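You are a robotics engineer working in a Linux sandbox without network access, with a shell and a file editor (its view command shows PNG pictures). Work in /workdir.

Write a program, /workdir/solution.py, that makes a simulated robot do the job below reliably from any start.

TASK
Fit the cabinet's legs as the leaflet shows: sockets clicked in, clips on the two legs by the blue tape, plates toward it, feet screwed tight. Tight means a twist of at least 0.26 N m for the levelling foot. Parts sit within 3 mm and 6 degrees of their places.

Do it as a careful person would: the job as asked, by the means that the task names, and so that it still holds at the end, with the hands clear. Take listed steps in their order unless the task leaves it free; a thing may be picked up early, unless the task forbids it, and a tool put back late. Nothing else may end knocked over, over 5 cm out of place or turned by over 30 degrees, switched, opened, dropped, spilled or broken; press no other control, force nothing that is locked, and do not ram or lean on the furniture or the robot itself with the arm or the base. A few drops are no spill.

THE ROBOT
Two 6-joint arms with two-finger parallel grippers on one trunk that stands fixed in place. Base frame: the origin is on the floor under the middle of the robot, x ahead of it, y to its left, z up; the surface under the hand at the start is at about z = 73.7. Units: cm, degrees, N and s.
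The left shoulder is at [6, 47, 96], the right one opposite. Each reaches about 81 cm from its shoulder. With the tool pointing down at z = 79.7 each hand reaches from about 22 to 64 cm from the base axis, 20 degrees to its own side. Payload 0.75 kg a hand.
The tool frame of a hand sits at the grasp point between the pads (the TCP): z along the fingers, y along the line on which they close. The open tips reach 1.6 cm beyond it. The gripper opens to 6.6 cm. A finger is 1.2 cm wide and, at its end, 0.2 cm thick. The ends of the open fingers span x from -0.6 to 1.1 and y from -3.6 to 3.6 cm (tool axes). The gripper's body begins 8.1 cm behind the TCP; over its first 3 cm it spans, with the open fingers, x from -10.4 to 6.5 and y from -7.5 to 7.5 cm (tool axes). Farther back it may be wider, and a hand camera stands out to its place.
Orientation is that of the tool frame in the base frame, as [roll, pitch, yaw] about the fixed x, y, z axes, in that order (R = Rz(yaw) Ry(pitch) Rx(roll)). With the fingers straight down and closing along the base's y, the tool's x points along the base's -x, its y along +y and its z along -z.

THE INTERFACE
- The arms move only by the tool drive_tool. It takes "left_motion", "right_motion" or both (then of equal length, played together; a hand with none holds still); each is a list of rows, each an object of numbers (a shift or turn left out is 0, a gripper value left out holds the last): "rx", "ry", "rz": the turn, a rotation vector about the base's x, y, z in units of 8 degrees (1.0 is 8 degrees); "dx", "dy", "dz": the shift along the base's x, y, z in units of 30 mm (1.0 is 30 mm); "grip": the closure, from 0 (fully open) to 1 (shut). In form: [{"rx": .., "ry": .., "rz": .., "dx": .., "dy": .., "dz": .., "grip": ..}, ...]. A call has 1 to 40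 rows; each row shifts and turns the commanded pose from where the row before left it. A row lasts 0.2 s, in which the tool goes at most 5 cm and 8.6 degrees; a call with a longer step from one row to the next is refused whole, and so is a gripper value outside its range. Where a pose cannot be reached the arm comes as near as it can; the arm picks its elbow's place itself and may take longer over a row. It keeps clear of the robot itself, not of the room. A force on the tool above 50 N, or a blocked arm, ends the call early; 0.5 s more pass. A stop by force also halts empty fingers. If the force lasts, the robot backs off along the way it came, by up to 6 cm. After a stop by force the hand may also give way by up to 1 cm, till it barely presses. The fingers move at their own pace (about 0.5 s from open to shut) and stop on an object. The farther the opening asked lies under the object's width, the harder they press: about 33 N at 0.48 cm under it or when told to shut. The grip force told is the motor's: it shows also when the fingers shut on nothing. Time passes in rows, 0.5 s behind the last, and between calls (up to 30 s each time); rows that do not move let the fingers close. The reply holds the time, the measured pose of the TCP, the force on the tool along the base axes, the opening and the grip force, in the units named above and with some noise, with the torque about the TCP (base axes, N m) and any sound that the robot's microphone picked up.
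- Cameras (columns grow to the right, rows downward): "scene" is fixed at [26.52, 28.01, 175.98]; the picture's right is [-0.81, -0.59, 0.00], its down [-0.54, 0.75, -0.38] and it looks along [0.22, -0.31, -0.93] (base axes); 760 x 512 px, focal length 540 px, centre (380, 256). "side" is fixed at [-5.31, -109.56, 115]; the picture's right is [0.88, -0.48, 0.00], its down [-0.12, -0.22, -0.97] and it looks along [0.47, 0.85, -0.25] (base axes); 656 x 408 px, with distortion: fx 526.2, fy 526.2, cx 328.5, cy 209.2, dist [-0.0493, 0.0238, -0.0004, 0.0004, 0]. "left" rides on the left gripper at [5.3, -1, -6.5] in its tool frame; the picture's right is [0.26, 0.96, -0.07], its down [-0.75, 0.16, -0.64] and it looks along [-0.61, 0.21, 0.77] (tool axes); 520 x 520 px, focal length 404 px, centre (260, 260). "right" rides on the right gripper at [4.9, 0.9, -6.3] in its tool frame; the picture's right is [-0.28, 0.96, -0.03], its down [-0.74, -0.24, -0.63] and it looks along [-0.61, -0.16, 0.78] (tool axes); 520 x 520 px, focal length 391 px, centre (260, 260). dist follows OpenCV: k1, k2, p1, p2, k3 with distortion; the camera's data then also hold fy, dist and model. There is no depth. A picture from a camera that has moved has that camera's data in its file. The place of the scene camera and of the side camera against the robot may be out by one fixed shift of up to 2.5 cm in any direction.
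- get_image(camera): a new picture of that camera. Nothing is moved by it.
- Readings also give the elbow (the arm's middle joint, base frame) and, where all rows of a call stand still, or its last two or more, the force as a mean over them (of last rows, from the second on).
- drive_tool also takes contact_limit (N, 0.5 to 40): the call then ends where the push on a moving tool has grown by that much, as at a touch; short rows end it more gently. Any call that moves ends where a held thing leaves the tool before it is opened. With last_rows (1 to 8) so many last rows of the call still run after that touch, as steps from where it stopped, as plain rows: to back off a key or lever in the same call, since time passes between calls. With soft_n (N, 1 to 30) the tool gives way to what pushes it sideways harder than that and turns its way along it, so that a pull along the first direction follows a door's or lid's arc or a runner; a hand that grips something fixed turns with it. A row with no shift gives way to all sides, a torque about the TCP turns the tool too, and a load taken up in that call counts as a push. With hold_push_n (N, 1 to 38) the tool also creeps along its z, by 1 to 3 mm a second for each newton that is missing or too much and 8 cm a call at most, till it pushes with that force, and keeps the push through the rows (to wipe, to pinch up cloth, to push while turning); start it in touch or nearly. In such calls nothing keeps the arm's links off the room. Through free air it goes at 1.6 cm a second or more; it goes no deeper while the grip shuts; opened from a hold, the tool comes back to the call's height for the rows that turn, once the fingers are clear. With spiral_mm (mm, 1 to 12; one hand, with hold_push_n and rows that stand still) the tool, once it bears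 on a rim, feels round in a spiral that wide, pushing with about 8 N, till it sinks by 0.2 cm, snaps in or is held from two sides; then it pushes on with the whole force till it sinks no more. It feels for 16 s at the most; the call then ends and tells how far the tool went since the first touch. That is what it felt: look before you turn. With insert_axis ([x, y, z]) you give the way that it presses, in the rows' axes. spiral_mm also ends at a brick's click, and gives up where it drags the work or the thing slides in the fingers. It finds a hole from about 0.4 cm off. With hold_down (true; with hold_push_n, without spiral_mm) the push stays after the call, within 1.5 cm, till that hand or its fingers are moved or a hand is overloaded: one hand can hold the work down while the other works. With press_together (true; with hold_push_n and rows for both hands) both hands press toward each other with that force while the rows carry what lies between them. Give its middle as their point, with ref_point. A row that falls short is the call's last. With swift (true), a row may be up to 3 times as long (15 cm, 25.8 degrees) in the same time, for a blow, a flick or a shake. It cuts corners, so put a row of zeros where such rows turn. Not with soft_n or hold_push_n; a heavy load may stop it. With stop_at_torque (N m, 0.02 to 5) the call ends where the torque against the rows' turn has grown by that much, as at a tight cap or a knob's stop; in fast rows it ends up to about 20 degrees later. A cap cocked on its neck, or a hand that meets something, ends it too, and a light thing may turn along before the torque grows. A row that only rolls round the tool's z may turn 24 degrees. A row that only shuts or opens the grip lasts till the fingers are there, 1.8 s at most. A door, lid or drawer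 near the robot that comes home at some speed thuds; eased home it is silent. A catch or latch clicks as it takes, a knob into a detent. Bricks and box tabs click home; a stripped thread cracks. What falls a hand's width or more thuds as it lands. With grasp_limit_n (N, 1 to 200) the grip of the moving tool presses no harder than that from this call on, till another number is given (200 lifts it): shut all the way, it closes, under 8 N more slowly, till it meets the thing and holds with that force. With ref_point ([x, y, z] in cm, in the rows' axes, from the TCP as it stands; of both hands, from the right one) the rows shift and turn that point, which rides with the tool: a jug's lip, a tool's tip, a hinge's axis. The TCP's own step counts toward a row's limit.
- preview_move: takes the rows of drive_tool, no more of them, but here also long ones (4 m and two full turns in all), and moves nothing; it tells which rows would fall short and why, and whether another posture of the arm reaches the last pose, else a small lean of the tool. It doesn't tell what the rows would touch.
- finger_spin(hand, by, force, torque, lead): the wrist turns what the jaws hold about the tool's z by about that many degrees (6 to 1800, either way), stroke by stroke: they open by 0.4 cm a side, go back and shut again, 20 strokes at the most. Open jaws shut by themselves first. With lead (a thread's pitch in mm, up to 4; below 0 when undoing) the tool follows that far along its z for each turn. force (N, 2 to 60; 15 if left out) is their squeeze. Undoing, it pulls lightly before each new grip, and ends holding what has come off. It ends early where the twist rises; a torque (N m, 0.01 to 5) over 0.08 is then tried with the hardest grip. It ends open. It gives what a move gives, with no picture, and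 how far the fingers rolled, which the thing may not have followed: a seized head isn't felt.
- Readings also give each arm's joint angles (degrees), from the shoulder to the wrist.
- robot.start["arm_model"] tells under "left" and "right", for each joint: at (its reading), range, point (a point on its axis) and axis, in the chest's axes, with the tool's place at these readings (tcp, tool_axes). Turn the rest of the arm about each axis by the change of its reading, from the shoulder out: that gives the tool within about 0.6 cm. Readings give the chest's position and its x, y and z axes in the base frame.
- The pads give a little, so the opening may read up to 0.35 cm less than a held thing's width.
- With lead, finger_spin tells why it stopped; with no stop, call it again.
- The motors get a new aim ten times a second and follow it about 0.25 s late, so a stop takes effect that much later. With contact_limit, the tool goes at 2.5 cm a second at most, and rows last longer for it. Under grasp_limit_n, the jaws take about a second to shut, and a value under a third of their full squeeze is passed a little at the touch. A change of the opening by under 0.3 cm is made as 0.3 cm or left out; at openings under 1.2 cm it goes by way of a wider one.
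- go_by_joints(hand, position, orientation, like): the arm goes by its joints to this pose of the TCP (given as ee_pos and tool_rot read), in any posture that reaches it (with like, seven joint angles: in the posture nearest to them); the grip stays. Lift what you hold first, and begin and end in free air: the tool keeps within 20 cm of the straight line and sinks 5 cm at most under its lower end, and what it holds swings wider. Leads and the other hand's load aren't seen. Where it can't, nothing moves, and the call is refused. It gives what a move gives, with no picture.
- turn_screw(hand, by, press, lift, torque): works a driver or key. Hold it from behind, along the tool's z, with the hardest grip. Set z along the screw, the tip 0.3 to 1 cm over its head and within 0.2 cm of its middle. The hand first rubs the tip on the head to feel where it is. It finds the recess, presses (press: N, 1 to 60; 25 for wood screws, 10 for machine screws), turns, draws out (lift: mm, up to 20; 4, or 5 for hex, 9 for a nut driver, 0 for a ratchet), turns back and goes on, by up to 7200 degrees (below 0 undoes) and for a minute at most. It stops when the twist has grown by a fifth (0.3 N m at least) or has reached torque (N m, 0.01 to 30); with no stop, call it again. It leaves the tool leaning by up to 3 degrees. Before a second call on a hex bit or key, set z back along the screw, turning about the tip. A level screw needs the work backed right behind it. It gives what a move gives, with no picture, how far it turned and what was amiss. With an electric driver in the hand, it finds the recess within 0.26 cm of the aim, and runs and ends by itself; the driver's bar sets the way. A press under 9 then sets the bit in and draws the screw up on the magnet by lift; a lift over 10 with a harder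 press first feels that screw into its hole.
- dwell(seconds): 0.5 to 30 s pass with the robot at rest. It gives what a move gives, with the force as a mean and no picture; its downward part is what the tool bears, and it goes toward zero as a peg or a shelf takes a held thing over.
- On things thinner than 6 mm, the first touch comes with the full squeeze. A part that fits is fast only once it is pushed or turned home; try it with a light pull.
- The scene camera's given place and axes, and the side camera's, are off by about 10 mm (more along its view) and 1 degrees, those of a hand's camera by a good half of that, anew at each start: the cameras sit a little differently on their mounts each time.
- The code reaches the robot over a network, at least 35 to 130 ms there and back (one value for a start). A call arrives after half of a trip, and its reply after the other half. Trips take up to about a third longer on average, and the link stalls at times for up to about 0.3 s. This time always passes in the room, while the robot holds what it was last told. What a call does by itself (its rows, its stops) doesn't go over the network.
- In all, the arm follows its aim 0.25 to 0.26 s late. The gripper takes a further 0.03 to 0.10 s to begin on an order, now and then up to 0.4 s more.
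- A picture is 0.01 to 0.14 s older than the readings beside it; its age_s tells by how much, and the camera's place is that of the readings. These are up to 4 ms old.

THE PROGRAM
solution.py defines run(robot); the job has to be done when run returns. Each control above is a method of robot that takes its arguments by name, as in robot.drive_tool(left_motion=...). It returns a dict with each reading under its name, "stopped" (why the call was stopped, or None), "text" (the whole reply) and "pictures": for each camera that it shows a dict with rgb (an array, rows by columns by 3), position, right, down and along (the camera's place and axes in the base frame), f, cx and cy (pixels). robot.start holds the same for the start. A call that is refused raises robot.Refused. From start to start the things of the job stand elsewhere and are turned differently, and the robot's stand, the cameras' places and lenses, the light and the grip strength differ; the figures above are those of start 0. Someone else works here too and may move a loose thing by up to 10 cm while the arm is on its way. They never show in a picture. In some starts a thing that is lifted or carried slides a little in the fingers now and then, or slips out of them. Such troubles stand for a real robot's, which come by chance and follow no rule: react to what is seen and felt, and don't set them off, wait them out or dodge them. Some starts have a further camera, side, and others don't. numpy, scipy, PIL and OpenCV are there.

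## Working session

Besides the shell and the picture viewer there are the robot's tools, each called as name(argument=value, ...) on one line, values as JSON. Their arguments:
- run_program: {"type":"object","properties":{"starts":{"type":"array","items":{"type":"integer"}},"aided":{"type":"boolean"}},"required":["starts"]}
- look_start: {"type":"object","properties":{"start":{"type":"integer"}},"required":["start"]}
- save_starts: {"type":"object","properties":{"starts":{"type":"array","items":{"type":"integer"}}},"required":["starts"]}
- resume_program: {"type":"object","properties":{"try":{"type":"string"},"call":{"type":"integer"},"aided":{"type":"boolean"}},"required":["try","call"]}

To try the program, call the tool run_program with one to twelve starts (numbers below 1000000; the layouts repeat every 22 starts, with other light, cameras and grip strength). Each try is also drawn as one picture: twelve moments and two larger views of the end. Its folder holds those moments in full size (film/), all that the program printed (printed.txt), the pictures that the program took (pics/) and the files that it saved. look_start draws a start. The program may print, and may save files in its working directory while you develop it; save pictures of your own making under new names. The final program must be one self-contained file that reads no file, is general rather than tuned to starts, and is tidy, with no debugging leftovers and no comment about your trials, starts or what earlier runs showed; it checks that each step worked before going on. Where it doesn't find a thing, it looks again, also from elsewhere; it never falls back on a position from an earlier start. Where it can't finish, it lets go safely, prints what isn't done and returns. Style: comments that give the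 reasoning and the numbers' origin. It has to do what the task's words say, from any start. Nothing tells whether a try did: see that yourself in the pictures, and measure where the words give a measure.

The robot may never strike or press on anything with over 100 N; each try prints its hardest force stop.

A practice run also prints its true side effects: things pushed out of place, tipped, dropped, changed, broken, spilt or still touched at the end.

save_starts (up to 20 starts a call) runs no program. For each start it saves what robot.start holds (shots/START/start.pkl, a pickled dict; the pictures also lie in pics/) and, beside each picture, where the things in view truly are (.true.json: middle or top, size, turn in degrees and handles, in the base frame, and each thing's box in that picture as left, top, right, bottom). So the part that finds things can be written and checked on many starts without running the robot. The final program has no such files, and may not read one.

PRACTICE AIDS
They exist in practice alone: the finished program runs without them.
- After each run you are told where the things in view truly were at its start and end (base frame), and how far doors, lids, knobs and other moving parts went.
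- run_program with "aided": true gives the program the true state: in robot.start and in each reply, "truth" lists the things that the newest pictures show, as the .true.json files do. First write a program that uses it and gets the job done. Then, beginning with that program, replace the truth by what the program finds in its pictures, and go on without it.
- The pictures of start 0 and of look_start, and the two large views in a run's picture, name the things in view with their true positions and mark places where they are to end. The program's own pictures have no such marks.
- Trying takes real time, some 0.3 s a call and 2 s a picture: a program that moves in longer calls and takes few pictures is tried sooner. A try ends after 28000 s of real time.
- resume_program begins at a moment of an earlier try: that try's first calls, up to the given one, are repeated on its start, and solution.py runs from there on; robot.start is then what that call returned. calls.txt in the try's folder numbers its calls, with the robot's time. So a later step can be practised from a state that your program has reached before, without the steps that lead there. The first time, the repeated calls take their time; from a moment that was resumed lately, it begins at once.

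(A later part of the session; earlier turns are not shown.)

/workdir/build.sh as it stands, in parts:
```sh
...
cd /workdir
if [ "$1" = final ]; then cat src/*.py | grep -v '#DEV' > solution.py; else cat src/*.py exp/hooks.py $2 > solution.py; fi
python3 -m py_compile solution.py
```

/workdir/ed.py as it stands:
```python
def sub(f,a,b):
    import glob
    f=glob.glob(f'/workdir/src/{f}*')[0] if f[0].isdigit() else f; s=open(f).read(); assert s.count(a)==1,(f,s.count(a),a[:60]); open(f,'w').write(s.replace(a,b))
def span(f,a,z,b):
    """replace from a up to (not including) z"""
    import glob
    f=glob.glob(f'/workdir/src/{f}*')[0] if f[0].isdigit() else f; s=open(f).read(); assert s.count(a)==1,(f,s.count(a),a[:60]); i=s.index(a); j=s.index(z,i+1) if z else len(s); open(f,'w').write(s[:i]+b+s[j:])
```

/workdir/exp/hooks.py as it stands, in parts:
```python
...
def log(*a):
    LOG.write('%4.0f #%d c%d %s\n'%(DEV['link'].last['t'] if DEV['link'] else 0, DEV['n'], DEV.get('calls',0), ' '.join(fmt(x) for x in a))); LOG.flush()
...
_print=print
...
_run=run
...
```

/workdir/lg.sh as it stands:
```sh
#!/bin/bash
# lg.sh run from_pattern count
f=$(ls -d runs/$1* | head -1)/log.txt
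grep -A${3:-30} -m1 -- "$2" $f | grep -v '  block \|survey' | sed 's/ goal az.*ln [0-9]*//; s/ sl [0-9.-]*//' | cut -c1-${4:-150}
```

run_program(starts=[0,3,8,11,15,20], aided=true)

```text
start 0: the program crashed; ended at 1041 s after 712 calls; force stops 0; side effects: lg clip0 is still touched; lg floor hangs over the edge; picture: runs/015_start0/film.png
truly, at the start (base frame, cm): cabinet floor panel middle [55.0, 3.6, 74.5], turned -70.0 degrees; cabinet leg middle [34.9, -31.0, 78.4], turned 90.0 degrees; kick board clip middle [44.6, 37.3, 74.5], turned -89.0 degrees; cabinet leg middle [42.6, -31.3, 78.4], turned 88.0 degrees; kick board clip middle [46.3, 27.2, 74.5], turned -111.0 degrees; cabinet leg middle [50.3, -31.5, 78.4], turned 88.0 degrees; cabinet leg middle [58.0, -31.8, 78.4], turned 88.0 degrees; leg socket middle [60.4, 39.2, 76.1], turned -77.0 degrees; levelling foot middle [34.6, -38.6, 75.6], turned -67.0 degrees; leg socket middle [62.3, 31.1, 76.1], turned -77.0 degrees; levelling foot middle [42.3, -38.9, 75.6], turned -47.0 degrees; leg socket middle [68.5, 41.1, 76.1], turned -77.0 degrees; levelling foot middle [50.0, -39.1, 75.6], turned -81.0 degrees; leg socket middle [70.4, 33.0, 76.1], turned -77.0 degrees; levelling foot middle [57.7, -39.4, 75.6], turned 53.0 degrees; leg block middle [46.3, -35.3, 74.7], turned -92.0 degrees
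truly, at the end (base frame, cm): cabinet floor panel middle [40.4, 1.0, 74.5], turned -92.0 degrees; cabinet leg middle [48.4, -11.9, 80.5], turned 88.0 degrees; kick board clip middle [32.2, 13.7, 78.7], turned -92.0 degrees; cabinet leg middle [31.7, -11.4, 80.5], turned 88.0 degrees; kick board clip middle [46.3, 27.2, 74.5], turned -111.0 degrees; cabinet leg middle [32.5, 13.7, 80.5], turned 88.0 degrees; cabinet leg middle [49.1, 13.3, 80.5], turned 178.0 degrees; leg socket middle [32.4, 13.7, 76.0], turned -92.0 degrees; levelling foot middle [34.6, -38.7, 75.6], turned -67.0 degrees; leg socket middle [49.1, 13.3, 76.1], turned -92.0 degrees; levelling foot middle [42.3, -38.9, 75.6], turned -47.0 degrees; leg socket middle [48.4, -11.8, 76.1], turned -92.0 degrees; levelling foot middle [50.0, -39.1, 75.6], turned -81.0 degrees; leg socket middle [31.7, -11.4, 76.1], turned -92.0 degrees; levelling foot middle [57.7, -39.4, 75.6], turned 53.0 degrees; leg block middle [46.3, -35.3, 74.7], turned -92.0 degrees
front left clip: the clip doesn't go home
front left clip: the clip doesn't go home
front left clip: the clip doesn't go home
front left clip: the clip doesn't go home
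Traceback (most recent call last):
  File "solution.py", line 1707, in attempt
    action(*arguments)
    ~~~~~~^^^^^^^^^^^^
  File "solution.py", line 1675, in fit
    raise Trouble(f"the {kind} doesn't go home")
<run_path>.Trouble: the clip doesn't go home

During handling of the above exception, another exception occurred:

Traceback (most recent call last):
  File "solution.py", line 1801, in run
    try: _run(robot)
         ~~~~^^^^^^^
  File "solution.py", line 1741, in run
    job.work()
    ~~~~~~~~^^
  File "solution.py", line 1724, in work
    self.attempt(f"{corner} {kind}", self.fit, kind, corner)
    ~~~~~~~~~~~~^^^^^^^^^^^^^^^^^^^^^^^^^^^^^^^^^^^^^^^^^^^^
  File "solution.py", line 1710, in attempt
    print(f"{what}: {trouble}")
    ~~~~~^^^^^^^^^^^^^^^^^^^^^^
  File "solution.py", line 1797, in print
    def print(*a): _print(*a); log('PRINT',*a); DEV['troubles']=DEV.get('troubles',0)+1; assert DEV['troubles']<=MAX_TROUBLES
                                                                                                ^^^^^^^^^^^^^^^^^^^^^^^^^^^^^
AssertionError

start 3: the program crashed; ended at 778 s after 538 calls; force stops 0; side effects: none; picture: runs/015_start3/film.png
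truly, at the start (base frame, cm): cabinet floor panel middle [53.7, 11.2, 75.7], turned -83.0 degrees; cabinet leg middle [42.7, -16.8, 79.5], turned 74.0 degrees; kick board clip middle [42.5, 54.6, 75.7], turned -74.0 degrees; cabinet leg middle [50.0, -19.0, 79.5], turned -18.0 degrees; kick board clip middle [42.2, 38.9, 75.7], turned -156.0 degrees; cabinet leg middle [57.4, -21.1, 79.5], turned -111.0 degrees; cabinet leg middle [64.8, -23.2, 79.5], turned -110.0 degrees; leg socket middle [55.1, 47.7, 77.2], turned -66.0 degrees; levelling foot middle [40.6, -24.1, 76.8], turned -145.0 degrees; leg socket middle [58.4, 40.1, 77.2], turned -66.0 degrees; levelling foot middle [47.9, -26.2, 76.8], turned -30.0 degrees; leg socket middle [62.7, 51.0, 77.2], turned -66.0 degrees; levelling foot middle [55.3, -28.4, 76.8], turned -93.0 degrees; leg socket middle [66.0, 43.4, 77.2], turned -66.0 degrees; levelling foot middle [62.6, -30.5, 76.8], turned -152.0 degrees; leg block middle [52.6, -23.8, 75.9], turned -106.0 degrees
truly, at the end (base frame, cm): cabinet floor panel middle [42.5, 7.0, 75.7], turned -104.0 degrees; cabinet leg middle [47.4, -7.1, 81.6], turned 76.0 degrees; kick board clip middle [42.5, 54.6, 75.7], turned -74.0 degrees; cabinet leg middle [31.3, -3.0, 81.6], turned -14.0 degrees; kick board clip middle [46.0, 12.1, 78.5], turned -36.0 degrees; cabinet leg middle [41.4, 12.8, 78.0], turned -141.0 degrees; cabinet leg middle [53.6, 17.1, 81.7], turned -15.0 degrees; leg socket middle [53.6, 17.1, 77.2], turned -104.0 degrees; levelling foot middle [40.7, -24.2, 76.8], turned -145.0 degrees; leg socket middle [37.5, 21.2, 77.2], turned -104.0 degrees; levelling foot middle [48.1, -26.3, 76.8], turned -29.0 degrees; leg socket middle [47.4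, -7.1, 77.2], turned -104.0 degrees; levelling foot middle [55.5, -28.4, 76.8], turned -93.0 degrees; leg socket middle [31.3, -3.0, 77.2], turned -104.0 degrees; levelling foot middle [62.8, -30.5, 76.8], turned -152.0 degrees; socket block middle [60.4, 45.5, 75.7], turned -66.0 degrees
front left clip: the clip doesn't go home
front left clip: the clip doesn't go home
front left clip: no loose clip is to be seen
front left clip: no loose clip is to be seen
Traceback (most recent call last):
  File "solution.py", line 1707, in attempt
    action(*arguments)
    ~~~~~~^^^^^^^^^^^^
  File "solution.py", line 1668, in fit
    self.fetch(kind, corner)
    ~~~~~~~~~~^^^^^^^^^^^^^^
  File "solution.py", line 1652, in fetch
    raise Trouble(f"no loose {kind} is to be seen")
<run_path>.Trouble: no loose clip is to be seen

During handling of the above exception, another exception occurred:

Traceback (most recent call last):
  File "solution.py", line 1801, in run
    try: _run(robot)
         ~~~~^^^^^^^
  File "solution.py", line 1741, in run
    job.work()
    ~~~~~~~~^^
  File "solution.py", line 1724, in work
    self.attempt(f"{corner} {kind}", self.fit, kind, corner)
    ~~~~~~~~~~~~^^^^^^^^^^^^^^^^^^^^^^^^^^^^^^^^^^^^^^^^^^^^
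  File "solution.py", line 1710, in attempt
    print(f"{what}: {trouble}")
    ~~~~~^^^^^^^^^^^^^^^^^^^^^^
  File "solution.py", line 1797, in print
    def print(*a): _print(*a); log('PRINT',*a); DEV['troubles']=DEV.get('troubles',0)+1; assert DEV['troubles']<=MAX_TROUBLES
                                                                                                ^^^^^^^^^^^^^^^^^^^^^^^^^^^^^
AssertionError

start 8: the program crashed; ended at 501 s after 319 calls; force stops 0; side effects: lg socket3 is still touched; picture: runs/015_start8/film.png
truly, at the start (base frame, cm): cabinet floor panel middle [60.3, 5.5, 75.3], turned -86.0 degrees; cabinet leg middle [45.5, -28.9, 79.4], turned 0.0 degrees; kick board clip middle [48.0, 41.1, 75.3], turned -71.0 degrees; cabinet leg middle [53.6, -28.9, 79.4], turned 90.0 degrees; kick board clip middle [42.1, 33.4, 75.3], turned -108.0 degrees; cabinet leg middle [61.7, -28.9, 79.4], turned 90.0 degrees; cabinet leg middle [69.8, -28.9, 79.4], turned 90.0 degrees; leg socket middle [55.8, 43.0, 76.9], turned -86.0 degrees; levelling foot middle [45.5, -36.9, 76.5], turned 132.0 degrees; leg socket middle [56.4, 34.3, 76.9], turned -86.0 degrees; levelling foot middle [53.6, -36.9, 76.5], turned -129.0 degrees; leg socket middle [64.5, 43.7, 76.9], turned -86.0 degrees; levelling foot middle [61.7, -36.9, 76.5], turned 121.0 degrees; leg socket middle [65.2, 34.9, 76.9], turned -86.0 degrees; levelling foot middle [69.8, -36.9, 76.5], turned 124.0 degrees; leg block middle [57.7, -33.0, 75.5], turned -90.0 degrees
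truly, at the end (base frame, cm): cabinet floor panel middle [59.7, 4.9, 75.3], turned -88.0 degrees; cabinet leg middle [45.5, -28.9, 79.4], turned 0.0 degrees; kick board clip middle [48.0, 41.1, 75.3], turned -71.0 degrees; cabinet leg middle [53.6, -28.9, 79.4], turned 90.0 degrees; kick board clip middle [42.1, 33.4, 75.3], turned -108.0 degrees; cabinet leg middle [61.7, -28.9, 79.4], turned 90.0 degrees; cabinet leg middle [69.8, -28.9, 79.4], turned 90.0 degrees; leg socket middle [55.7, 43.1, 76.9], turned -86.0 degrees; levelling foot middle [45.5, -36.9, 76.5], turned 132.0 degrees; leg socket middle [50.4, 17.8, 76.9], turned -88.0 degrees; levelling foot middle [53.6, -36.9, 76.5], turned -129.0 degrees; leg socket middle [64.4, 43.7, 76.9], turned -86.0 degrees; levelling foot middle [61.7, -36.9, 76.5], turned 121.0 degrees; leg socket middle [51.3, -8.6, 79.6], turned -178.0 degrees; levelling foot middle [69.8, -36.9, 76.5], turned 124.0 degrees; leg block middle [57.7, -33.0, 75.5], turned -90.0 degrees
front right socket: the socket doesn't go home
front right socket: the panel isn't where it was
front right socket: the socket doesn't go in
front right socket: the socket doesn't go in
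Traceback (most recent call last):
  File "solution.py", line 1707, in attempt
    action(*arguments)
    ~~~~~~^^^^^^^^^^^^
  File "solution.py", line 1669, in fit
    touch = self.enter(arm, corner)
  File "solution.py", line 1446, in enter
    raise Trouble(f"the {arm.load.kind} doesn't go in")
<run_path>.Trouble: the socket doesn't go in

During handling of the above exception, another exception occurred:

Traceback (most recent call last):
  File "solution.py", line 1801, in run
    try: _run(robot)
         ~~~~^^^^^^^
  File "solution.py", line 1741, in run
    job.work()
    ~~~~~~~~^^
  File "solution.py", line 1724, in work
    self.attempt(f"{corner} {kind}", self.fit, kind, corner)
    ~~~~~~~~~~~~^^^^^^^^^^^^^^^^^^^^^^^^^^^^^^^^^^^^^^^^^^^^
  File "solution.py", line 1710, in attempt
    print(f"{what}: {trouble}")
    ~~~~~^^^^^^^^^^^^^^^^^^^^^^
  File "solution.py", line 1797, in print
    def print(*a): _print(*a); log('PRINT',*a); DEV['troubles']=DEV.get('troubles',0)+1; assert DEV['troubles']<=MAX_TROUBLES
                                                                                                ^^^^^^^^^^^^^^^^^^^^^^^^^^^^^
AssertionError

start 11: the program crashed; ended at 1087 s after 711 calls; force stops 0; side effects: lg clip1 is still touched; picture: runs/015_start11/film.png
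truly, at the start (base frame, cm): cabinet floor panel middle [50.8, 7.5, 74.8], turned -103.0 degrees; cabinet leg middle [40.1, -27.2, 79.2], turned 98.0 degrees; kick board clip middle [31.6, 45.1, 74.8], turned -54.0 degrees; cabinet leg middle [48.9, -26.0, 79.2], turned 98.0 degrees; kick board clip middle [35.3, 32.9, 74.8], turned -87.0 degrees; cabinet leg middle [57.7, -24.8, 79.2], turned -175.0 degrees; cabinet leg middle [66.4, -23.5, 79.2], turned 94.0 degrees; leg socket middle [47.7, 49.6, 76.5], turned 77.0 degrees; levelling foot middle [41.3, -35.8, 76.0], turned 48.0 degrees; leg socket middle [45.4, 40.2, 76.5], turned 77.0 degrees; levelling foot middle [50.1, -34.6, 76.0], turned -104.0 degrees; leg socket middle [57.0, 47.3, 76.5], turned 77.0 degrees; levelling foot middle [58.9, -33.4, 76.0], turned 81.0 degrees; leg socket middle [54.7, 38.0, 76.5], turned 77.0 degrees; levelling foot middle [67.6, -32.2, 76.0], turned 1.0 degrees; leg block middle [53.9, -29.8, 75.0], turned -82.0 degrees
truly, at the end (base frame, cm): cabinet floor panel middle [41.2, 2.5, 74.8], turned -94.0 degrees; cabinet leg middle [49.7, -12.6, 81.6], turned 86.0 degrees; kick board clip middle [31.6, 45.1, 74.8], turned -54.0 degrees; cabinet leg middle [30.6, -11.1, 81.6], turned 86.0 degrees; kick board clip middle [32.4, 17.6, 79.5], turned -94.0 degrees; cabinet leg middle [32.8, 17.6, 81.6], turned -94.0 degrees; cabinet leg middle [51.8, 16.2, 81.6], turned 175.0 degrees; leg socket middle [30.6, -11.1, 76.5], turned 86.0 degrees; levelling foot middle [41.4, -35.8, 76.0], turned 48.0 degrees; leg socket middle [51.8, 16.2, 76.5], turned 86.0 degrees; levelling foot middle [50.1, -34.6, 76.0], turned -104.0 degrees; leg socket middle [49.7, -12.5, 76.5],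 turned 86.0 degrees; levelling foot middle [58.9, -33.4, 76.0], turned 81.0 degrees; leg socket middle [32.7, 17.6, 76.5], turned 86.0 degrees; levelling foot middle [67.6, -32.2, 76.0], turned 1.0 degrees; socket block middle [51.1, 43.7, 74.8], turned -104.0 degrees
front left clip: the clip doesn't go home
front left clip: the clip doesn't go home
front left clip: the clip doesn't go home
front left clip: the clip doesn't go home
Traceback (most recent call last):
  File "solution.py", line 1707, in attempt
    action(*arguments)
    ~~~~~~^^^^^^^^^^^^
  File "solution.py", line 1675, in fit
    raise Trouble(f"the {kind} doesn't go home")
<run_path>.Trouble: the clip doesn't go home

During handling of the above exception, another exception occurred:

Traceback (most recent call last):
  File "solution.py", line 1801, in run
    try: _run(robot)
         ~~~~^^^^^^^
  File "solution.py", line 1741, in run
    job.work()
    ~~~~~~~~^^
  File "solution.py", line 1724, in work
    self.attempt(f"{corner} {kind}", self.fit, kind, corner)
    ~~~~~~~~~~~~^^^^^^^^^^^^^^^^^^^^^^^^^^^^^^^^^^^^^^^^^^^^
  File "solution.py", line 1710, in attempt
    print(f"{what}: {trouble}")
    ~~~~~^^^^^^^^^^^^^^^^^^^^^^
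  File "solution.py", line 1797, in print
    def print(*a): _print(*a); log('PRINT',*a); DEV['troubles']=DEV.get('troubles',0)+1; assert DEV['troubles']<=MAX_TROUBLES
                                                                                                ^^^^^^^^^^^^^^^^^^^^^^^^^^^^^
AssertionError

start 15: the program crashed; ended at 546 s after 349 calls; force stops 0; side effects: lg floor hangs over the edge; picture: runs/015_start15/film.png
truly, at the start (base frame, cm): cabinet floor panel middle [51.3, 7.5, 74.5], turned -108.0 degrees; cabinet leg middle [44.0, -26.2, 78.4], turned 94.0 degrees; kick board clip middle [51.4, 42.7, 74.5], turned -43.0 degrees; cabinet leg middle [51.8, -25.6, 78.4], turned 94.0 degrees; kick board clip middle [39.5, 32.2, 74.5], turned -118.0 degrees; cabinet leg middle [59.7, -25.0, 78.4], turned -90.0 degrees; cabinet leg middle [67.5, -24.4, 78.4], turned 91.0 degrees; leg socket middle [61.9, 40.2, 76.1], turned -88.0 degrees; levelling foot middle [44.6, -34.0, 75.6], turned -154.0 degrees; leg socket middle [62.2, 31.7, 76.1], turned -88.0 degrees; levelling foot middle [52.4, -33.4, 75.6], turned -59.0 degrees; leg socket middle [70.5, 40.6, 76.1], turned -88.0 degrees; levelling foot middle [60.3, -32.8, 75.6], turned -85.0 degrees; leg socket middle [70.8, 32.0, 76.1], turned -88.0 degrees; levelling foot middle [68.1, -32.2, 75.6], turned 47.0 degrees; leg block middle [56.1, -29.3, 74.7], turned -86.0 degrees
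truly, at the end (base frame, cm): cabinet floor panel middle [40.3, 2.2, 74.5], turned -93.0 degrees; cabinet leg middle [44.0, -26.2, 78.4], turned 94.0 degrees; kick board clip middle [51.4, 42.7, 74.5], turned -43.0 degrees; cabinet leg middle [51.8, -25.6, 78.4], turned 94.0 degrees; kick board clip middle [39.5, 32.2, 74.5], turned -118.0 degrees; cabinet leg middle [59.7, -25.0, 78.4], turned -90.0 degrees; cabinet leg middle [67.5, -24.4, 78.4], turned 91.0 degrees; leg socket middle [32.4, 15.4, 76.1], turned -93.0 degrees; levelling foot middle [44.6, -34.0, 75.6], turned -154.0 degrees; leg socket middle [62.2, 31.7, 76.1], turned -88.0 degrees; levelling foot middle [52.4, -33.4, 75.6], turned -59.0 degrees; leg socket middle [31.2, -10.2, 76.1], turned -93.0 degrees; levelling foot middle [60.3, -32.8, 75.6], turned -85.0 degrees; leg socket middle [37.8, 7.0, 77.2], turned -93.0 degrees; levelling foot middle [68.1, -32.2, 75.6], turned 47.0 degrees; socket block middle [66.2, 36.2, 74.5], turned -88.0 degrees
front right socket: the socket can't be brought there as it is held
front right socket: the socket doesn't go in
front right socket: the socket doesn't go in
back left socket: the socket isn't where it was
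Traceback (most recent call last):
  File "solution.py", line 1707, in attempt
    action(*arguments)
    ~~~~~~^^^^^^^^^^^^
  File "solution.py", line 1668, in fit
    self.fetch(kind, corner)
    ~~~~~~~~~~^^^^^^^^^^^^^^
  File "solution.py", line 1662, in fetch
    self.pick(arm, part, goal)
    ~~~~~~~~~^^^^^^^^^^^^^^^^^
  File "solution.py", line 1287, in pick
    seen, near = self.close_look(arm, part, grasp)
                 ~~~~~~~~~~~~~~~^^^^^^^^^^^^^^^^^^
  File "solution.py", line 1259, in close_look
    raise Trouble(f"the {part.kind} isn't where it was")
<run_path>.Trouble: the socket isn't where it was

During handling of the above exception, another exception occurred:

Traceback (most recent call last):
  File "solution.py", line 1801, in run
    try: _run(robot)
         ~~~~^^^^^^^
  File "solution.py", line 1741, in run
    job.work()
    ~~~~~~~~^^
  File "solution.py", line 1724, in work
    self.attempt(f"{corner} {kind}", self.fit, kind, corner)
    ~~~~~~~~~~~~^^^^^^^^^^^^^^^^^^^^^^^^^^^^^^^^^^^^^^^^^^^^
  File "solution.py", line 1710, in attempt
    print(f"{what}: {trouble}")
    ~~~~~^^^^^^^^^^^^^^^^^^^^^^
  File "solution.py", line 1797, in print
    def print(*a): _print(*a); log('PRINT',*a); DEV['troubles']=DEV.get('troubles',0)+1; assert DEV['troubles']<=MAX_TROUBLES
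                                                                                                ^^^^^^^^^^^^^^^^^^^^^^^^^^^^^
AssertionError

start 20: the program crashed; ended at 450 s after 293 calls; force stops 0; side effects: none; picture: runs/015_start20/film.png
truly, at the start (base frame, cm): cabinet floor panel middle [55.8, 5.8, 74.5], turned -126.0 degrees; cabinet leg middle [45.6, -30.3, 78.4], turned 73.0 degrees; kick board clip middle [44.5, 36.5, 74.5], turned -95.0 degrees; cabinet leg middle [53.3, -32.2, 78.4], turned -18.0 degrees; kick board clip middle [45.7, 29.4, 74.5], turned -110.0 degrees; cabinet leg middle [60.9, -34.1, 78.4], turned -103.0 degrees; cabinet leg middle [68.6, -36.0, 78.4], turned 76.0 degrees; leg socket middle [65.5, 42.4, 76.0], turned -130.0 degrees; levelling foot middle [43.7, -37.9, 75.6], turned -134.0 degrees; leg socket middle [60.0, 35.8, 76.0], turned -130.0 degrees; levelling foot middle [51.4, -39.8, 75.6], turned -83.0 degrees; leg socket middle [72.1, 36.9, 76.0], turned -130.0 degrees; levelling foot middle [59.0, -41.7, 75.6], turned -142.0 degrees; leg socket middle [66.5, 30.3, 76.0], turned -130.0 degrees; levelling foot middle [66.7, -43.6, 75.6], turned 109.0 degrees; leg block middle [56.1, -37.0, 74.6], turned -104.0 degrees
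truly, at the end (base frame, cm): cabinet floor panel middle [41.1, -4.4, 74.5], turned -82.0 degrees; cabinet leg middle [45.6, -30.3, 78.4], turned 73.0 degrees; kick board clip middle [44.5, 36.5, 74.5], turned -95.0 degrees; cabinet leg middle [53.3, -32.2, 78.4], turned -18.0 degrees; kick board clip middle [45.7, 29.4, 74.5], turned -110.0 degrees; cabinet leg middle [60.9, -34.1, 78.4], turned -103.0 degrees; cabinet leg middle [68.6, -36.0, 78.4], turned 76.0 degrees; leg socket middle [47.8, 9.6, 76.0], turned -82.0 degrees; levelling foot middle [43.7, -37.9, 75.6], turned -134.0 degrees; leg socket middle [30.8, 7.2, 76.1], turned -82.0 degrees; levelling foot middle [51.4, -39.8, 75.6], turned -83.0 degrees; leg socket middle [34.4, -18.3, 76.1], turned -82.0 degrees; levelling foot middle [59.0, -41.7, 75.6], turned -142.0 degrees; leg socket middle [51.4, -15.9, 76.0], turned 98.0 degrees; levelling foot middle [66.7, -43.6, 75.6], turned 109.0 degrees; leg block middle [56.1, -37.0, 74.6], turned -104.0 degrees
back right leg: the leg isn't where it was
back right leg: the leg isn't where it was
back right leg: the leg isn't where it was
back right leg: the leg isn't where it was
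Traceback (most recent call last):
  File "solution.py", line 1707, in attempt
    action(*arguments)
    ~~~~~~^^^^^^^^^^^^
  File "solution.py", line 1668, in fit
    self.fetch(kind, corner)
    ~~~~~~~~~~^^^^^^^^^^^^^^
  File "solution.py", line 1662, in fetch
    self.pick(arm, part, goal)
    ~~~~~~~~~^^^^^^^^^^^^^^^^^
  File "solution.py", line 1287, in pick
    seen, near = self.close_look(arm, part, grasp)
                 ~~~~~~~~~~~~~~~^^^^^^^^^^^^^^^^^^
  File "solution.py", line 1259, in close_look
    raise Trouble(f"the {part.kind} isn't where it was")
<run_path>.Trouble: the leg isn't where it was

During handling of the above exception, another exception occurred:

Traceback (most recent call last):
  File "solution.py", line 1801, in run
    try: _run(robot)
         ~~~~^^^^^^^
  File "solution.py", line 1741, in run
    job.work()
    ~~~~~~~~^^
  File "solution.py", line 1724, in work
    self.attempt(f"{corner} {kind}", self.fit, kind, corner)
    ~~~~~~~~~~~~^^^^^^^^^^^^^^^^^^^^^^^^^^^^^^^^^^^^^^^^^^^^
  File "solution.py", line 1710, in attempt
    print(f"{what}: {trouble}")
    ~~~~~^^^^^^^^^^^^^^^^^^^^^^
  File "solution.py", line 1797, in print
    def print(*a): _print(*a); log('PRINT',*a); DEV['troubles']=DEV.get('troubles',0)+1; assert DEV['troubles']<=MAX_TROUBLES
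                                                                                                ^^^^^^^^^^^^^^^^^^^^^^^^^^^^^
AssertionError
```

```bash
cd /workdir && python3 - <<'EOF'
from ed import *
sub('exp/hooks.py','''    try: _run(robot)
''','''    try: _run(robot)
    except AssertionError: pass
    except Exception:
        import traceback; log(traceback.format_exc()); _print('CRASH')
''')
EOF
tail -qn1 runs/015_*/log.txt; ./lg.sh 015_start0 "front left clip 0" 36; echo; ./lg.sh 015_start11 "front left clip 0" 36 | grep -v 'down 3.00'; echo;  ./lg.sh 015_start3 "front left clip 0" 36 | grep -v 'down 3.00'
```

```text
1041 #76 c712 real 1464.58 cpu 49.58
1087 #75 c711 real 1544.45 cpu 58.99
 545 #51 c349 real 656.78 cpu 46.18
 450 #53 c293 real 504.33 cpu 43.26
 777 #66 c538 real 1021.97 cpu 46.89
 501 #42 c319 real 581.82 cpu 30.87
 729 #61 c491 == front left clip 0
 732 #62 c493   look [-0.14 -0.01 0.18] clip[44.89 37.63 73.89] y-89 t0.9 (err[-0.09 0.32 0.24] y0 T0)
 732 #62 c493   grasp l[45.08 37.36 80.22] az -10 ln 0 Fz 3 Tz -0.04 gap 6.60 off[0.17 -0.27 4.26]
 744 #63 c502   load sup 0.78/222 [0.02 -0.03 -0.02 -0.42 -1.37 -0.46] clip[31.04 6.03 90.95] y-92 t1.7 (err[0.12 0.15 0.18] y0 T1)
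 744 #63 c502   panel sup 1.00/58 [0.01 0.05 0.01 -0.01 -0.04 0.09]
 744 #63 c502   fused [-0.05 0.01 -0.03 0.10 -0.14 -0.04] panel[40.75 1.24 75.37] y-91 t0.2 (err[0.36 0.24 0.03] y1 T0)
 744 #63 c502   leg top sup 0.95/81 [-0.04 0.08 -0.00]
 750 #63 c506   touch l[32.75 13.95 87.03] az -12 ln 0 Fz 5 Tz -0.01 gap 3.63 off[0.19 -0.17 0.17]
 751 #63 c507   circle 0.00 l[32.61 13.93 87.02] az -12 ln 0 Fz 10 Tz -0.01 gap 3.63 off[0.05 -0.19 0.17]
 756 #63 c509   circle 0.08 l[32.62 13.99 87.02] az -12 ln 0 Fz 8 Tz 0.09 gap 3.63 off[0.05 -0.14 0.17]
 761 #63 c511   circle 0.16 l[32.73 13.92 87.02] az -12 ln 0 Fz 9 Tz 0.10 gap 3.63 off[0.16 -0.20 0.16]
 766 #63 c513   circle 0.24 l[32.49 14.22 86.51] az -12 ln 1 Fz -1 Tz 0.00 gap 3.63 off[-0.08 0.09 -0.34]
 771 #63 c515   circle 0.32 l[32.59 14.12 86.59] az -12 ln 1 Fz -0 Tz 0.07 gap 3.63 off[0.02 -0.00 -0.26]
 775 #64 c519   load sup 0.84/225 [-0.00 0.00 0.00 -0.24 0.31 0.24] clip[31.04 6.23 90.86] y-91 t0.3 (err[0.15 0.14 0.20] y0 T1)
 775 #64 c519   panel sup 1.00/67 [0.02 -0.05 -0.02 -0.01 -0.02 0.02]
 775 #64 c519   fused [-0.04 0.01 -0.02 0.07 -0.12 -0.03] panel[40.71 1.26 75.35] y-91 t0.2 (err[0.31 0.25 0.01] y1 T0)
 775 #64 c519   leg top sup 0.96/81 [0.04 0.06 -0.00]
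 781 #64 c523   touch l[32.60 14.19 86.86] az -13 ln 1 Fz 3 Tz 0.10 gap 3.63 off[-0.00 0.08 0.02]
 782 #64 c524   circle 0.00 l[32.52 14.29 86.38] az -13 ln 1 Fz 4 Tz -0.03 gap 3.63 off[-0.09 0.19 -0.46]
 783 #64 c525   down 3.00 l[32.63 14.17 86.06] az -13 ln 1 Fz 2 Tz -0.05 gap 3.63 off[0.03 0.06 -0.78]
 784 #64 c526   down 3.00 l[32.70 14.09 85.74] az -13 ln 1 Fz 3 Tz -0.02 gap 3.63 off[0.10 -0.02 -1.10]
 785 #64 c527   down 3.00 l[32.61 14.18 85.34] az -13 ln 1 Fz 4 Tz -0.01 gap 3.63 off[0.01 0.07 -1.50]
 787 #64 c528   down 3.00 l[32.61 14.18 85.09] az -13 ln 1 Fz 2 Tz -0.04 gap 3.63 off[0.01 0.07 -1.75]
 788 #64 c529   down 3.00 l[32.63 14.15 84.93] az -13 ln 1 Fz 2 Tz -0.05 gap 3.63 off[0.02 0.04 -1.91]
 789 #64 c530   down 3.00 l[32.66 14.05 84.74] az -13 ln 0 Fz 3 Tz 0.01 gap 3.63 off[0.05 -0.06 -2.10]
 790 #64 c531   down 3.00 l[32.64 14.09 84.57] az -13 ln 0 Fz 2 Tz 0.05 gap 3.63 off[0.03 -0.02 -2.27]
 791 #64 c532   down 3.00 l[32.68 14.01 84.30] az -13 ln 0 Fz 1 Tz 0.09 gap 3.63 off[0.07 -0.10 -2.54]
 793 #64 c533   down 3.00 l[32.55 14.13 83.96] az -13 ln 0 Fz 3 Tz 0.04 gap 3.63 off[-0.06 0.02 -2.88]
 798 #64 c535   down 4.50 l[32.45 14.37 83.56] az -12 ln 1 Fz -5 Tz 0.11 gap 3.63 off[-0.16 0.26 -3.28]
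 799 #64 c536   down 4.50 l[32.65 14.13 83.31] az -13 ln 1 Fz 3 Tz 0.07 gap 3.63 off[0.05 0.02 -3.53]
 800 #64 c537   down 4.50 l[32.61 14.12 82.67] az -13 ln 1 Fz 2 Tz -0.05 gap 3.63 off[0.00 0.01 -4.16]
 802 #64 c538   down 4.50 l[32.66 14.07 82.04] az -13 ln 1 Fz 2 Tz 0.00 gap 3.63 off[0.06 -0.04 -4.80]
 803 #64 c539   down 4.50 l[32.65 14.04 81.36] az -13 ln 1 Fz 3 Tz 0.03 gap 3.63 off[0.04 -0.07 -5.48]
 805 #64 c540   down 4.50 l[32.58 14.09 80.84] az -13 ln 1 Fz 2 Tz 0.02 gap 3.63 off[-0.03 -0.02 -6.00]
 806 #64 c541   down 4.50 l[32.57 14.12 80.24] az -13 ln 0 Fz 3 Tz 0.12 gap 3.63 off[-0.03 0.01 -6.60]
 807 #64 c542   press 6 l[32.53 14.13 80.11] az -13 ln 0 Fz 3 Tz 0.04 gap 3.63 off[-0.08 0.02 0.25] 
 808 #64 c543   press 12 l[32.54 14.11 80.08] az -13 ln 0 Fz 12 Tz -0.08 gap 3.63 off[-0.07 0.01 0.23] 

 688 #59 c451 == front left clip 0
 691 #60 c453   look [-0.10 -0.06 0.19] clip[34.69 33.19 73.76] y-87 t0.6 (err[-1.05 0.27 -0.08] y0 T0)
 691 #60 c453   grasp l[34.63 33.32 80.24] az -10 ln 0 Fz 4 Tz -0.01 gap 6.61 off[-0.07 0.12 4.36]
 703 #61 c462   load sup 0.80/230 [-0.01 -0.05 0.06 0.43 -0.02 0.00] clip[31.63 26.36 95.40] y-94 t0.8 (err[-1.02 0.28 -0.14] y-0 T1)
 703 #61 c462   panel sup 0.00/6 [0.00 0.00 0.00 0.00 0.00 0.00]
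 703 #61 c462   fused [0.03 -0.07 -0.06 0.01 -0.02 0.28] panel[40.36 2.78 75.43] y-94 t0.0 (err[-0.84 0.28 -0.33] y-0 T0)
 703 #61 c462   leg top sup 0.97/79 [-0.04 0.02 -0.01]
 715 #61 c472   touch l[31.85 17.78 88.64] az -17 ln 1 Fz 3 Tz -0.05 gap 4.17 off[0.15 -0.16 0.23]
 716 #61 c473   circle 0.00 l[31.79 17.83 88.60] az -17 ln 0 Fz 9 Tz 0.09 gap 4.17 off[0.09 -0.10 0.19]
 721 #61 c475   circle 0.08 l[31.66 17.92 88.60] az -18 ln 0 Fz 8 Tz 0.08 gap 4.17 off[-0.04 -0.02 0.19]
 726 #61 c477   circle 0.16 l[31.72 17.90 88.60] az -18 ln 1 Fz 10 Tz 0.04 gap 4.17 off[0.02 -0.03 0.19]
 731 #61 c479   circle 0.24 l[31.70 17.92 88.60] az -18 ln 0 Fz 7 Tz 0.05 gap 4.17 off[0.01 -0.01 0.19]
 736 #61 c481   circle 0.32 l[31.72 18.04 88.22] az -18 ln 0 Fz -1 Tz 0.12 gap 4.17 off[0.02 0.11 -0.19]
 740 #62 c485   load sup 0.79/231 [0.00 -0.00 0.00 0.06 0.18 0.06] clip[31.42 26.20 95.54] y-94 t0.2 (err[-1.03 0.23 -0.10] y-0 T1)
 740 #62 c485   panel sup 0.00/4 [0.00 -0.00 0.00 0.00 0.00 -0.00]
 740 #62 c485   fused [0.06 0.03 -0.04 0.01 -0.01 0.04] panel[40.38 2.72 75.44] y-94 t0.0 (err[-0.82 0.22 -0.32] y0 T0)
 740 #62 c485   leg top sup 0.97/77 [0.02 0.03 -0.01]
 745 #62 c487   touch l[31.73 17.84 88.52] az -18 ln 0 Fz 2 Tz -0.09 gap 4.17 off[-0.04 -0.03 0.08]
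 746 #62 c488   circle 0.00 l[31.69 18.03 88.05] az -17 ln 1 Fz 1 Tz 0.04 gap 4.17 off[-0.07 0.15 -0.39]
 760 #62 c497   down 4.50 l[31.71 18.01 86.24] az -17 ln 0 Fz -4 Tz 0.01 gap 4.17 off[-0.06 0.13 -2.20]
 765 #62 c499   down 6.00 l[31.73 18.04 85.78] az -17 ln 0 Fz -4 Tz 0.05 gap 4.17 off[-0.03 0.16 -2.65]
 766 #62 c500   down 6.00 l[31.81 17.83 85.53] az -17 ln 0 Fz 2 Tz 0.10 gap 4.17 off[0.05 -0.05 -2.91]
 768 #62 c501   down 6.00 l[31.86 17.79 85.36] az -17 ln 0 Fz 3 Tz 0.09 gap 4.17 off[0.09 -0.09 -3.07]
 769 #62 c502   down 6.00 l[31.86 17.77 85.18] az -17 ln 1 Fz 3 Tz 0.04 gap 4.17 off[0.09 -0.11 -3.25]
 770 #62 c503   down 6.00 l[31.86 17.78 85.03] az -17 ln 1 Fz 3 Tz 0.03 gap 4.17 off[0.09 -0.10 -3.40]
 771 #62 c504   down 6.00 l[31.85 17.77 84.86] az -17 ln 1 Fz 3 Tz 0.03 gap 4.17 off[0.09 -0.11 -3.58]
 773 #62 c505   down 6.00 l[31.86 17.76 84.32] az -17 ln 1 Fz 3 Tz -0.02 gap 4.17 off[0.10 -0.12 -4.12]
 774 #62 c506   down 6.00 l[31.84 17.78 83.76] az -17 ln 1 Fz 3 Tz 0.01 gap 4.17 off[0.08 -0.09 -4.68]
 776 #62 c507   down 6.00 l[31.80 17.87 83.14] az -17 ln 1 Fz 4 Tz 0.01 gap 4.17 off[0.03 -0.00 -5.29]
 777 #62 c508   down 6.00 l[31.79 17.85 82.55] az -18 ln 1 Fz 3 Tz 0.13 gap 4.17 off[0.03 -0.03 -5.89]

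 578 #57 c404 == front left clip 0
 581 #58 c406   look [-0.12 0.06 0.19] clip[42.77 38.83 75.18] y-156 t1.2 (err[0.42 0.27 0.32] y0 T0)
 581 #58 c406   grasp l[42.68 38.60 81.56] az -60 ln 0 Fz 3 Tz 0.07 gap 6.60 off[-0.09 -0.22 4.30]
 594 #59 c416   load sup 0.80/229 [-0.05 0.01 -0.03 -0.43 -1.30 -0.10] clip[37.18 15.96 91.98] y-105 t1.2 (err[0.49 0.16 0.30] y0 T1)
 594 #59 c416   panel sup 1.00/51 [-0.02 -0.01 0.01 0.01 0.00 0.13]
 594 #59 c416   fused [-0.05 -0.02 -0.02 0.19 -0.22 -0.11] panel[43.16 7.16 76.66] y-104 t0.3 (err[0.56 0.25 0.12] y1 T0)
 594 #59 c416   leg top sup 0.93/59 [0.05 0.09 0.00]
 604 #59 c426   touch l[38.23 21.42 88.17] az -9 ln 0 Fz 2 Tz 0.01 gap 3.70 off[0.03 -0.04 -0.00]
 605 #59 c427   circle 0.00 l[38.15 21.45 88.15] az -9 ln 0 Fz 10 Tz -0.01 gap 3.70 off[-0.04 -0.01 -0.02]
 610 #59 c429   circle 0.08 l[38.06 21.56 87.82] az -8 ln 1 Fz -1 Tz 0.12 gap 3.70 off[-0.14 0.10 -0.34]
 615 #59 c431   circle 0.16 l[38.02 21.53 87.77] az -9 ln 1 Fz -0 Tz 0.01 gap 3.70 off[-0.17 0.07 -0.40]
 620 #59 c433   down 4.50 l[38.09 21.50 87.14] az -8 ln 1 Fz -1 Tz 0.08 gap 3.70 off[-0.11 0.04 -1.02]
 625 #59 c435   down 6.00 l[37.89 21.67 86.26] az -8 ln 1 Fz -2 Tz 0.07 gap 3.70 off[-0.30 0.21 -1.90]
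 626 #59 c436   down 6.00 l[38.07 21.42 85.78] az -9 ln 0 Fz 3 Tz 0.04 gap 3.70 off[-0.13 -0.04 -2.38]
 627 #59 c437   down 6.00 l[38.13 21.43 85.33] az -9 ln 0 Fz 2 Tz 0.06 gap 3.70 off[-0.07 -0.03 -2.83]
 628 #59 c438   down 6.00 l[38.15 21.41 84.97] az -9 ln 0 Fz 3 Tz -0.09 gap 3.70 off[-0.04 -0.04 -3.20]
 630 #59 c439   down 6.00 l[38.08 21.45 84.68] az -9 ln 0 Fz 2 Tz -0.05 gap 3.70 off[-0.12 -0.01 -3.48]
 631 #59 c440   down 6.00 l[38.02 21.51 84.15] az -9 ln 1 Fz 3 Tz -0.09 gap 3.70 off[-0.17 0.05 -4.02]
 632 #59 c441   down 6.00 l[38.19 21.41 83.40] az -9 ln 0 Fz 3 Tz 0.02 gap 3.70 off[-0.00 -0.05 -4.77]
 634 #59 c442   down 6.00 l[38.16 21.45 82.71] az -9 ln 0 Fz 4 Tz -0.01 gap 3.70 off[-0.04 -0.01 -5.46]
 635 #59 c443   down 6.00 l[38.17 21.43 82.12] az -9 ln 0 Fz 2 Tz -0.09 gap 3.70 off[-0.03 -0.03 -6.05]
 637 #59 c444   down 6.00 l[38.16 21.42 81.42] az -9 ln 0 Fz 5 Tz 0.00 gap 3.70 off[-0.04 -0.04 -6.74]
 638 #59 c445   press 6 l[38.19 21.40 81.41] az -9 ln 0 Fz 7 Tz -0.02 gap 3.70 off[-0.01 -0.06 0.20] 
 639 #59 c446   press 12 l[38.21 21.39 81.42] az -9 ln 0 Fz 13 Tz 0.01 gap 3.70 off[0.01 -0.07 0.20] 
 640 #59 c447   press 18 l[38.18 21.41 81.41] az -9 ln 0 Fz 12 Tz 0.10 gap 3.70 off[-0.01 -0.05 0.19] 
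 641 #59 c448   press 24 l[38.22 21.43 81.41] az -9 ln 0 Fz 25 Tz 0.10 gap 3.70 off[0.02 -0.03 0.20] 
 642 #59 c449   press 30 l[38.22 21.44 81.41] az -9 ln 0 Fz 29 Tz 0.04 gap 3.70 off[0.02 -0.02 0.20] 
 643 #59 c450   press 36 l[38.22 21.44 81.41] az -9 ln 0 Fz 32 Tz 0.05 gap 3.70 off[0.02 -0.02 0.20] 
 644 #59 c451   press 42 l[38.23 21.46 81.40] az -9 ln 0 Fz 37 Tz 0.07 gap 3.70 off[0.04 0.00 0.19] 
 644 #59 c451 PRINT front left clip: the clip doesn't go home
 644 #59 c451 == front left clip 1
 650 #60 c456   load sup 0.84/229 [0.01 0.01 0.01 -0.30 0.24 -0.56] clip[35.68 2.38 82.51] y-149 t0.4 (err[0.58 0.21 0.34] y1 T1)
 650 #60 c456   panel sup 1.00/30 [0.01 0.10 0.02 0.01 -0.00 0.07]
 650 #60 c456   fused [-0.02 -0.06 0.08 -0.02 0.16 0.03] panel[43.20 7.15 76.76] y-104 t0.2 (err[0.60 0.15 0.22] y1 T0)
 657 #60 c461   down l[39.79 5.68 78.96] az -53 ln 0 Fz 5 Tz 0.08 gap 3.70 off[-0.07 0.08 0.17]
```

```bash
cd /workdir && grep -n -i -B6 -A2 'snap' runs/011*/printed.txt | cut -c1-190 | head -60; ls runs/011*; grep -c 'snap' runs/015_start*/log.txt; head -c 600 runs/015_start0/calls.txt
```

```text
63-d6.0 t 132.2 l [41.73 19.66 81.78] z [-0.1 -0.1] az 1.8 F [0.5, 0.1, 2.0] T [0.02, 0.14, 0.14] gap 3.92 33.3  
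64-d6.4 t 133.5 l [41.75 19.73 81.37] z [-0.1  0. ] az 2.0 F [2.7, -2.8, 1.5] T [0.01, 0.08, -0.07] gap 3.92 33.4  
65-d6.8 t 134.9 l [41.71 19.62 81.07] z [-0.1 -0.2] az 1.7 F [-3.3, 0.7, 2.7] T [0.02, -0.02, 0.05] gap 3.92 32.6  
66-d7.2 t 136.2 l [41.77 19.7  80.59] z [ 0.1 -0.2] az 1.9 F [1.1, -1.6, 1.1] T [0.03, 0.13, 0.08] gap 3.92 33.5  
67-f3 t 137.2 l [41.73 19.72 80.56] z [ 0.1 -0.1] az 1.9 F [-4.8, 5.3, 2.6] T [-0.04, -0.16, 0.01] gap 3.92 33.2  
68-f6 t 138.1 l [41.77 19.72 80.54] z [-0.1 -0. ] az 2.0 F [-3.7, 3.2, 5.3] T [-0.11, -0.19, -0.04] gap 3.92 33.6  
69:f10 t 139.0 l [41.75 19.71 80.24] z [-0.  -0.2] az 2.0 F [3.9, -3.1, 6.8] T [0.0, -0.19, 0.06] gap 3.92 32.7  ['heard: snap']
70-f15 t 140.0 l [41.79 19.68 80.15] z [-0.2 -0.1] az 1.9 F [-1.8, 0.4, 13.8] T [-0.31, -0.1, 0.14] gap 3.92 33.0  
71-relax t 141.0 l [41.79 19.68 80.17] z [-0.2 -0.1] az 1.9 F [2.8, -2.3, 0.0] T [-0.07, 0.02, -0.06] gap 3.92 32.4  
calls.txt
film
film.png
p_001_left_pre.pkl
p_002_left_held.pkl
p_003_left_hover.pkl
p_004_left_in.pkl
p_005_left_after.pkl
p_006_right_pre.pkl
p_007_right_held.pkl
p_008_right_hover.pkl
p_009_right_in.pkl
p_010_right_after.pkl
p_011_left_pre.pkl
p_012_left_held.pkl
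p_013_left_hover.pkl
p_014_left_in.pkl
p_015_left_after.pkl
p_016_left_pre.pkl
p_017_left_held.pkl
p_018_left_hover.pkl
p_019_side_clip.pkl
p_020_left_in.pkl
p_021_left_after.pkl
p_022_side_clip.pkl
p_023_right_pre.pkl
p_024_right_held.pkl
p_025_right_hover.pkl
p_026_right_in.pkl
p_027_right_after.pkl
p_028_left_pre.pkl
p_029_left_held.pkl
p_030_left_hover.pkl
p_031_left_set.pkl
p_032_left_spin.pkl
p_033_left_spin.pkl
p_034_left_spin.pkl
p_035_left_spin.pkl
p_036_left_spin.pkl
p_037_left_end.pkl
p_038_scene_.pkl
p_039_side_.pkl
p_040_left_pre.pkl
p_041_left_held.pkl
p_042_side_held.pkl
p_043_left_hover.pkl
p_044_left_in.pkl
p_045_side_in.pkl
p_046_left_after.pkl
p_047_side_after.pkl
p_048_scene_.pkl
p_049_side_.pkl
pics
printed.txt
solution.py
runs/015_start0/log.txt:4
runs/015_start11/log.txt:4
runs/015_start15/log.txt:2
runs/015_start20/log.txt:4
runs/015_start3/log.txt:4
runs/015_start8/log.txt:1
1 0.8 s go_by_joints
2 1.6 s go_by_joints
3 4.8 s drive_tool
4 7.2 s drive_tool
5 7.3 s get_image
6 10.8 s drive_tool
7 10.8 s get_image
8 13.1 s drive_tool
9 13.2 s get_image
10 16.3 s drive_tool
11 16.4 s get_image
12 19.6 s drive_tool
13 19.7 s get_image
14 26.1 s drive_tool
15 26.2 s get_image
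16 29.6 s drive_tool
17 29.7 s get_image
18 34.6 s drive_tool
19 34.7 s get_image
20 37.4 s drive_tool
21 37.5 s get_image
22 40.1 s drive_tool
23 40.2 s get_image
24 43.6 s drive_tool
25 43.6 s get_image
26 47.1 s drive_tool
27 50.2 s drive_tool
28 50.3 s get_image
29 53.0 s drive_tool
30 53.1 s get
```

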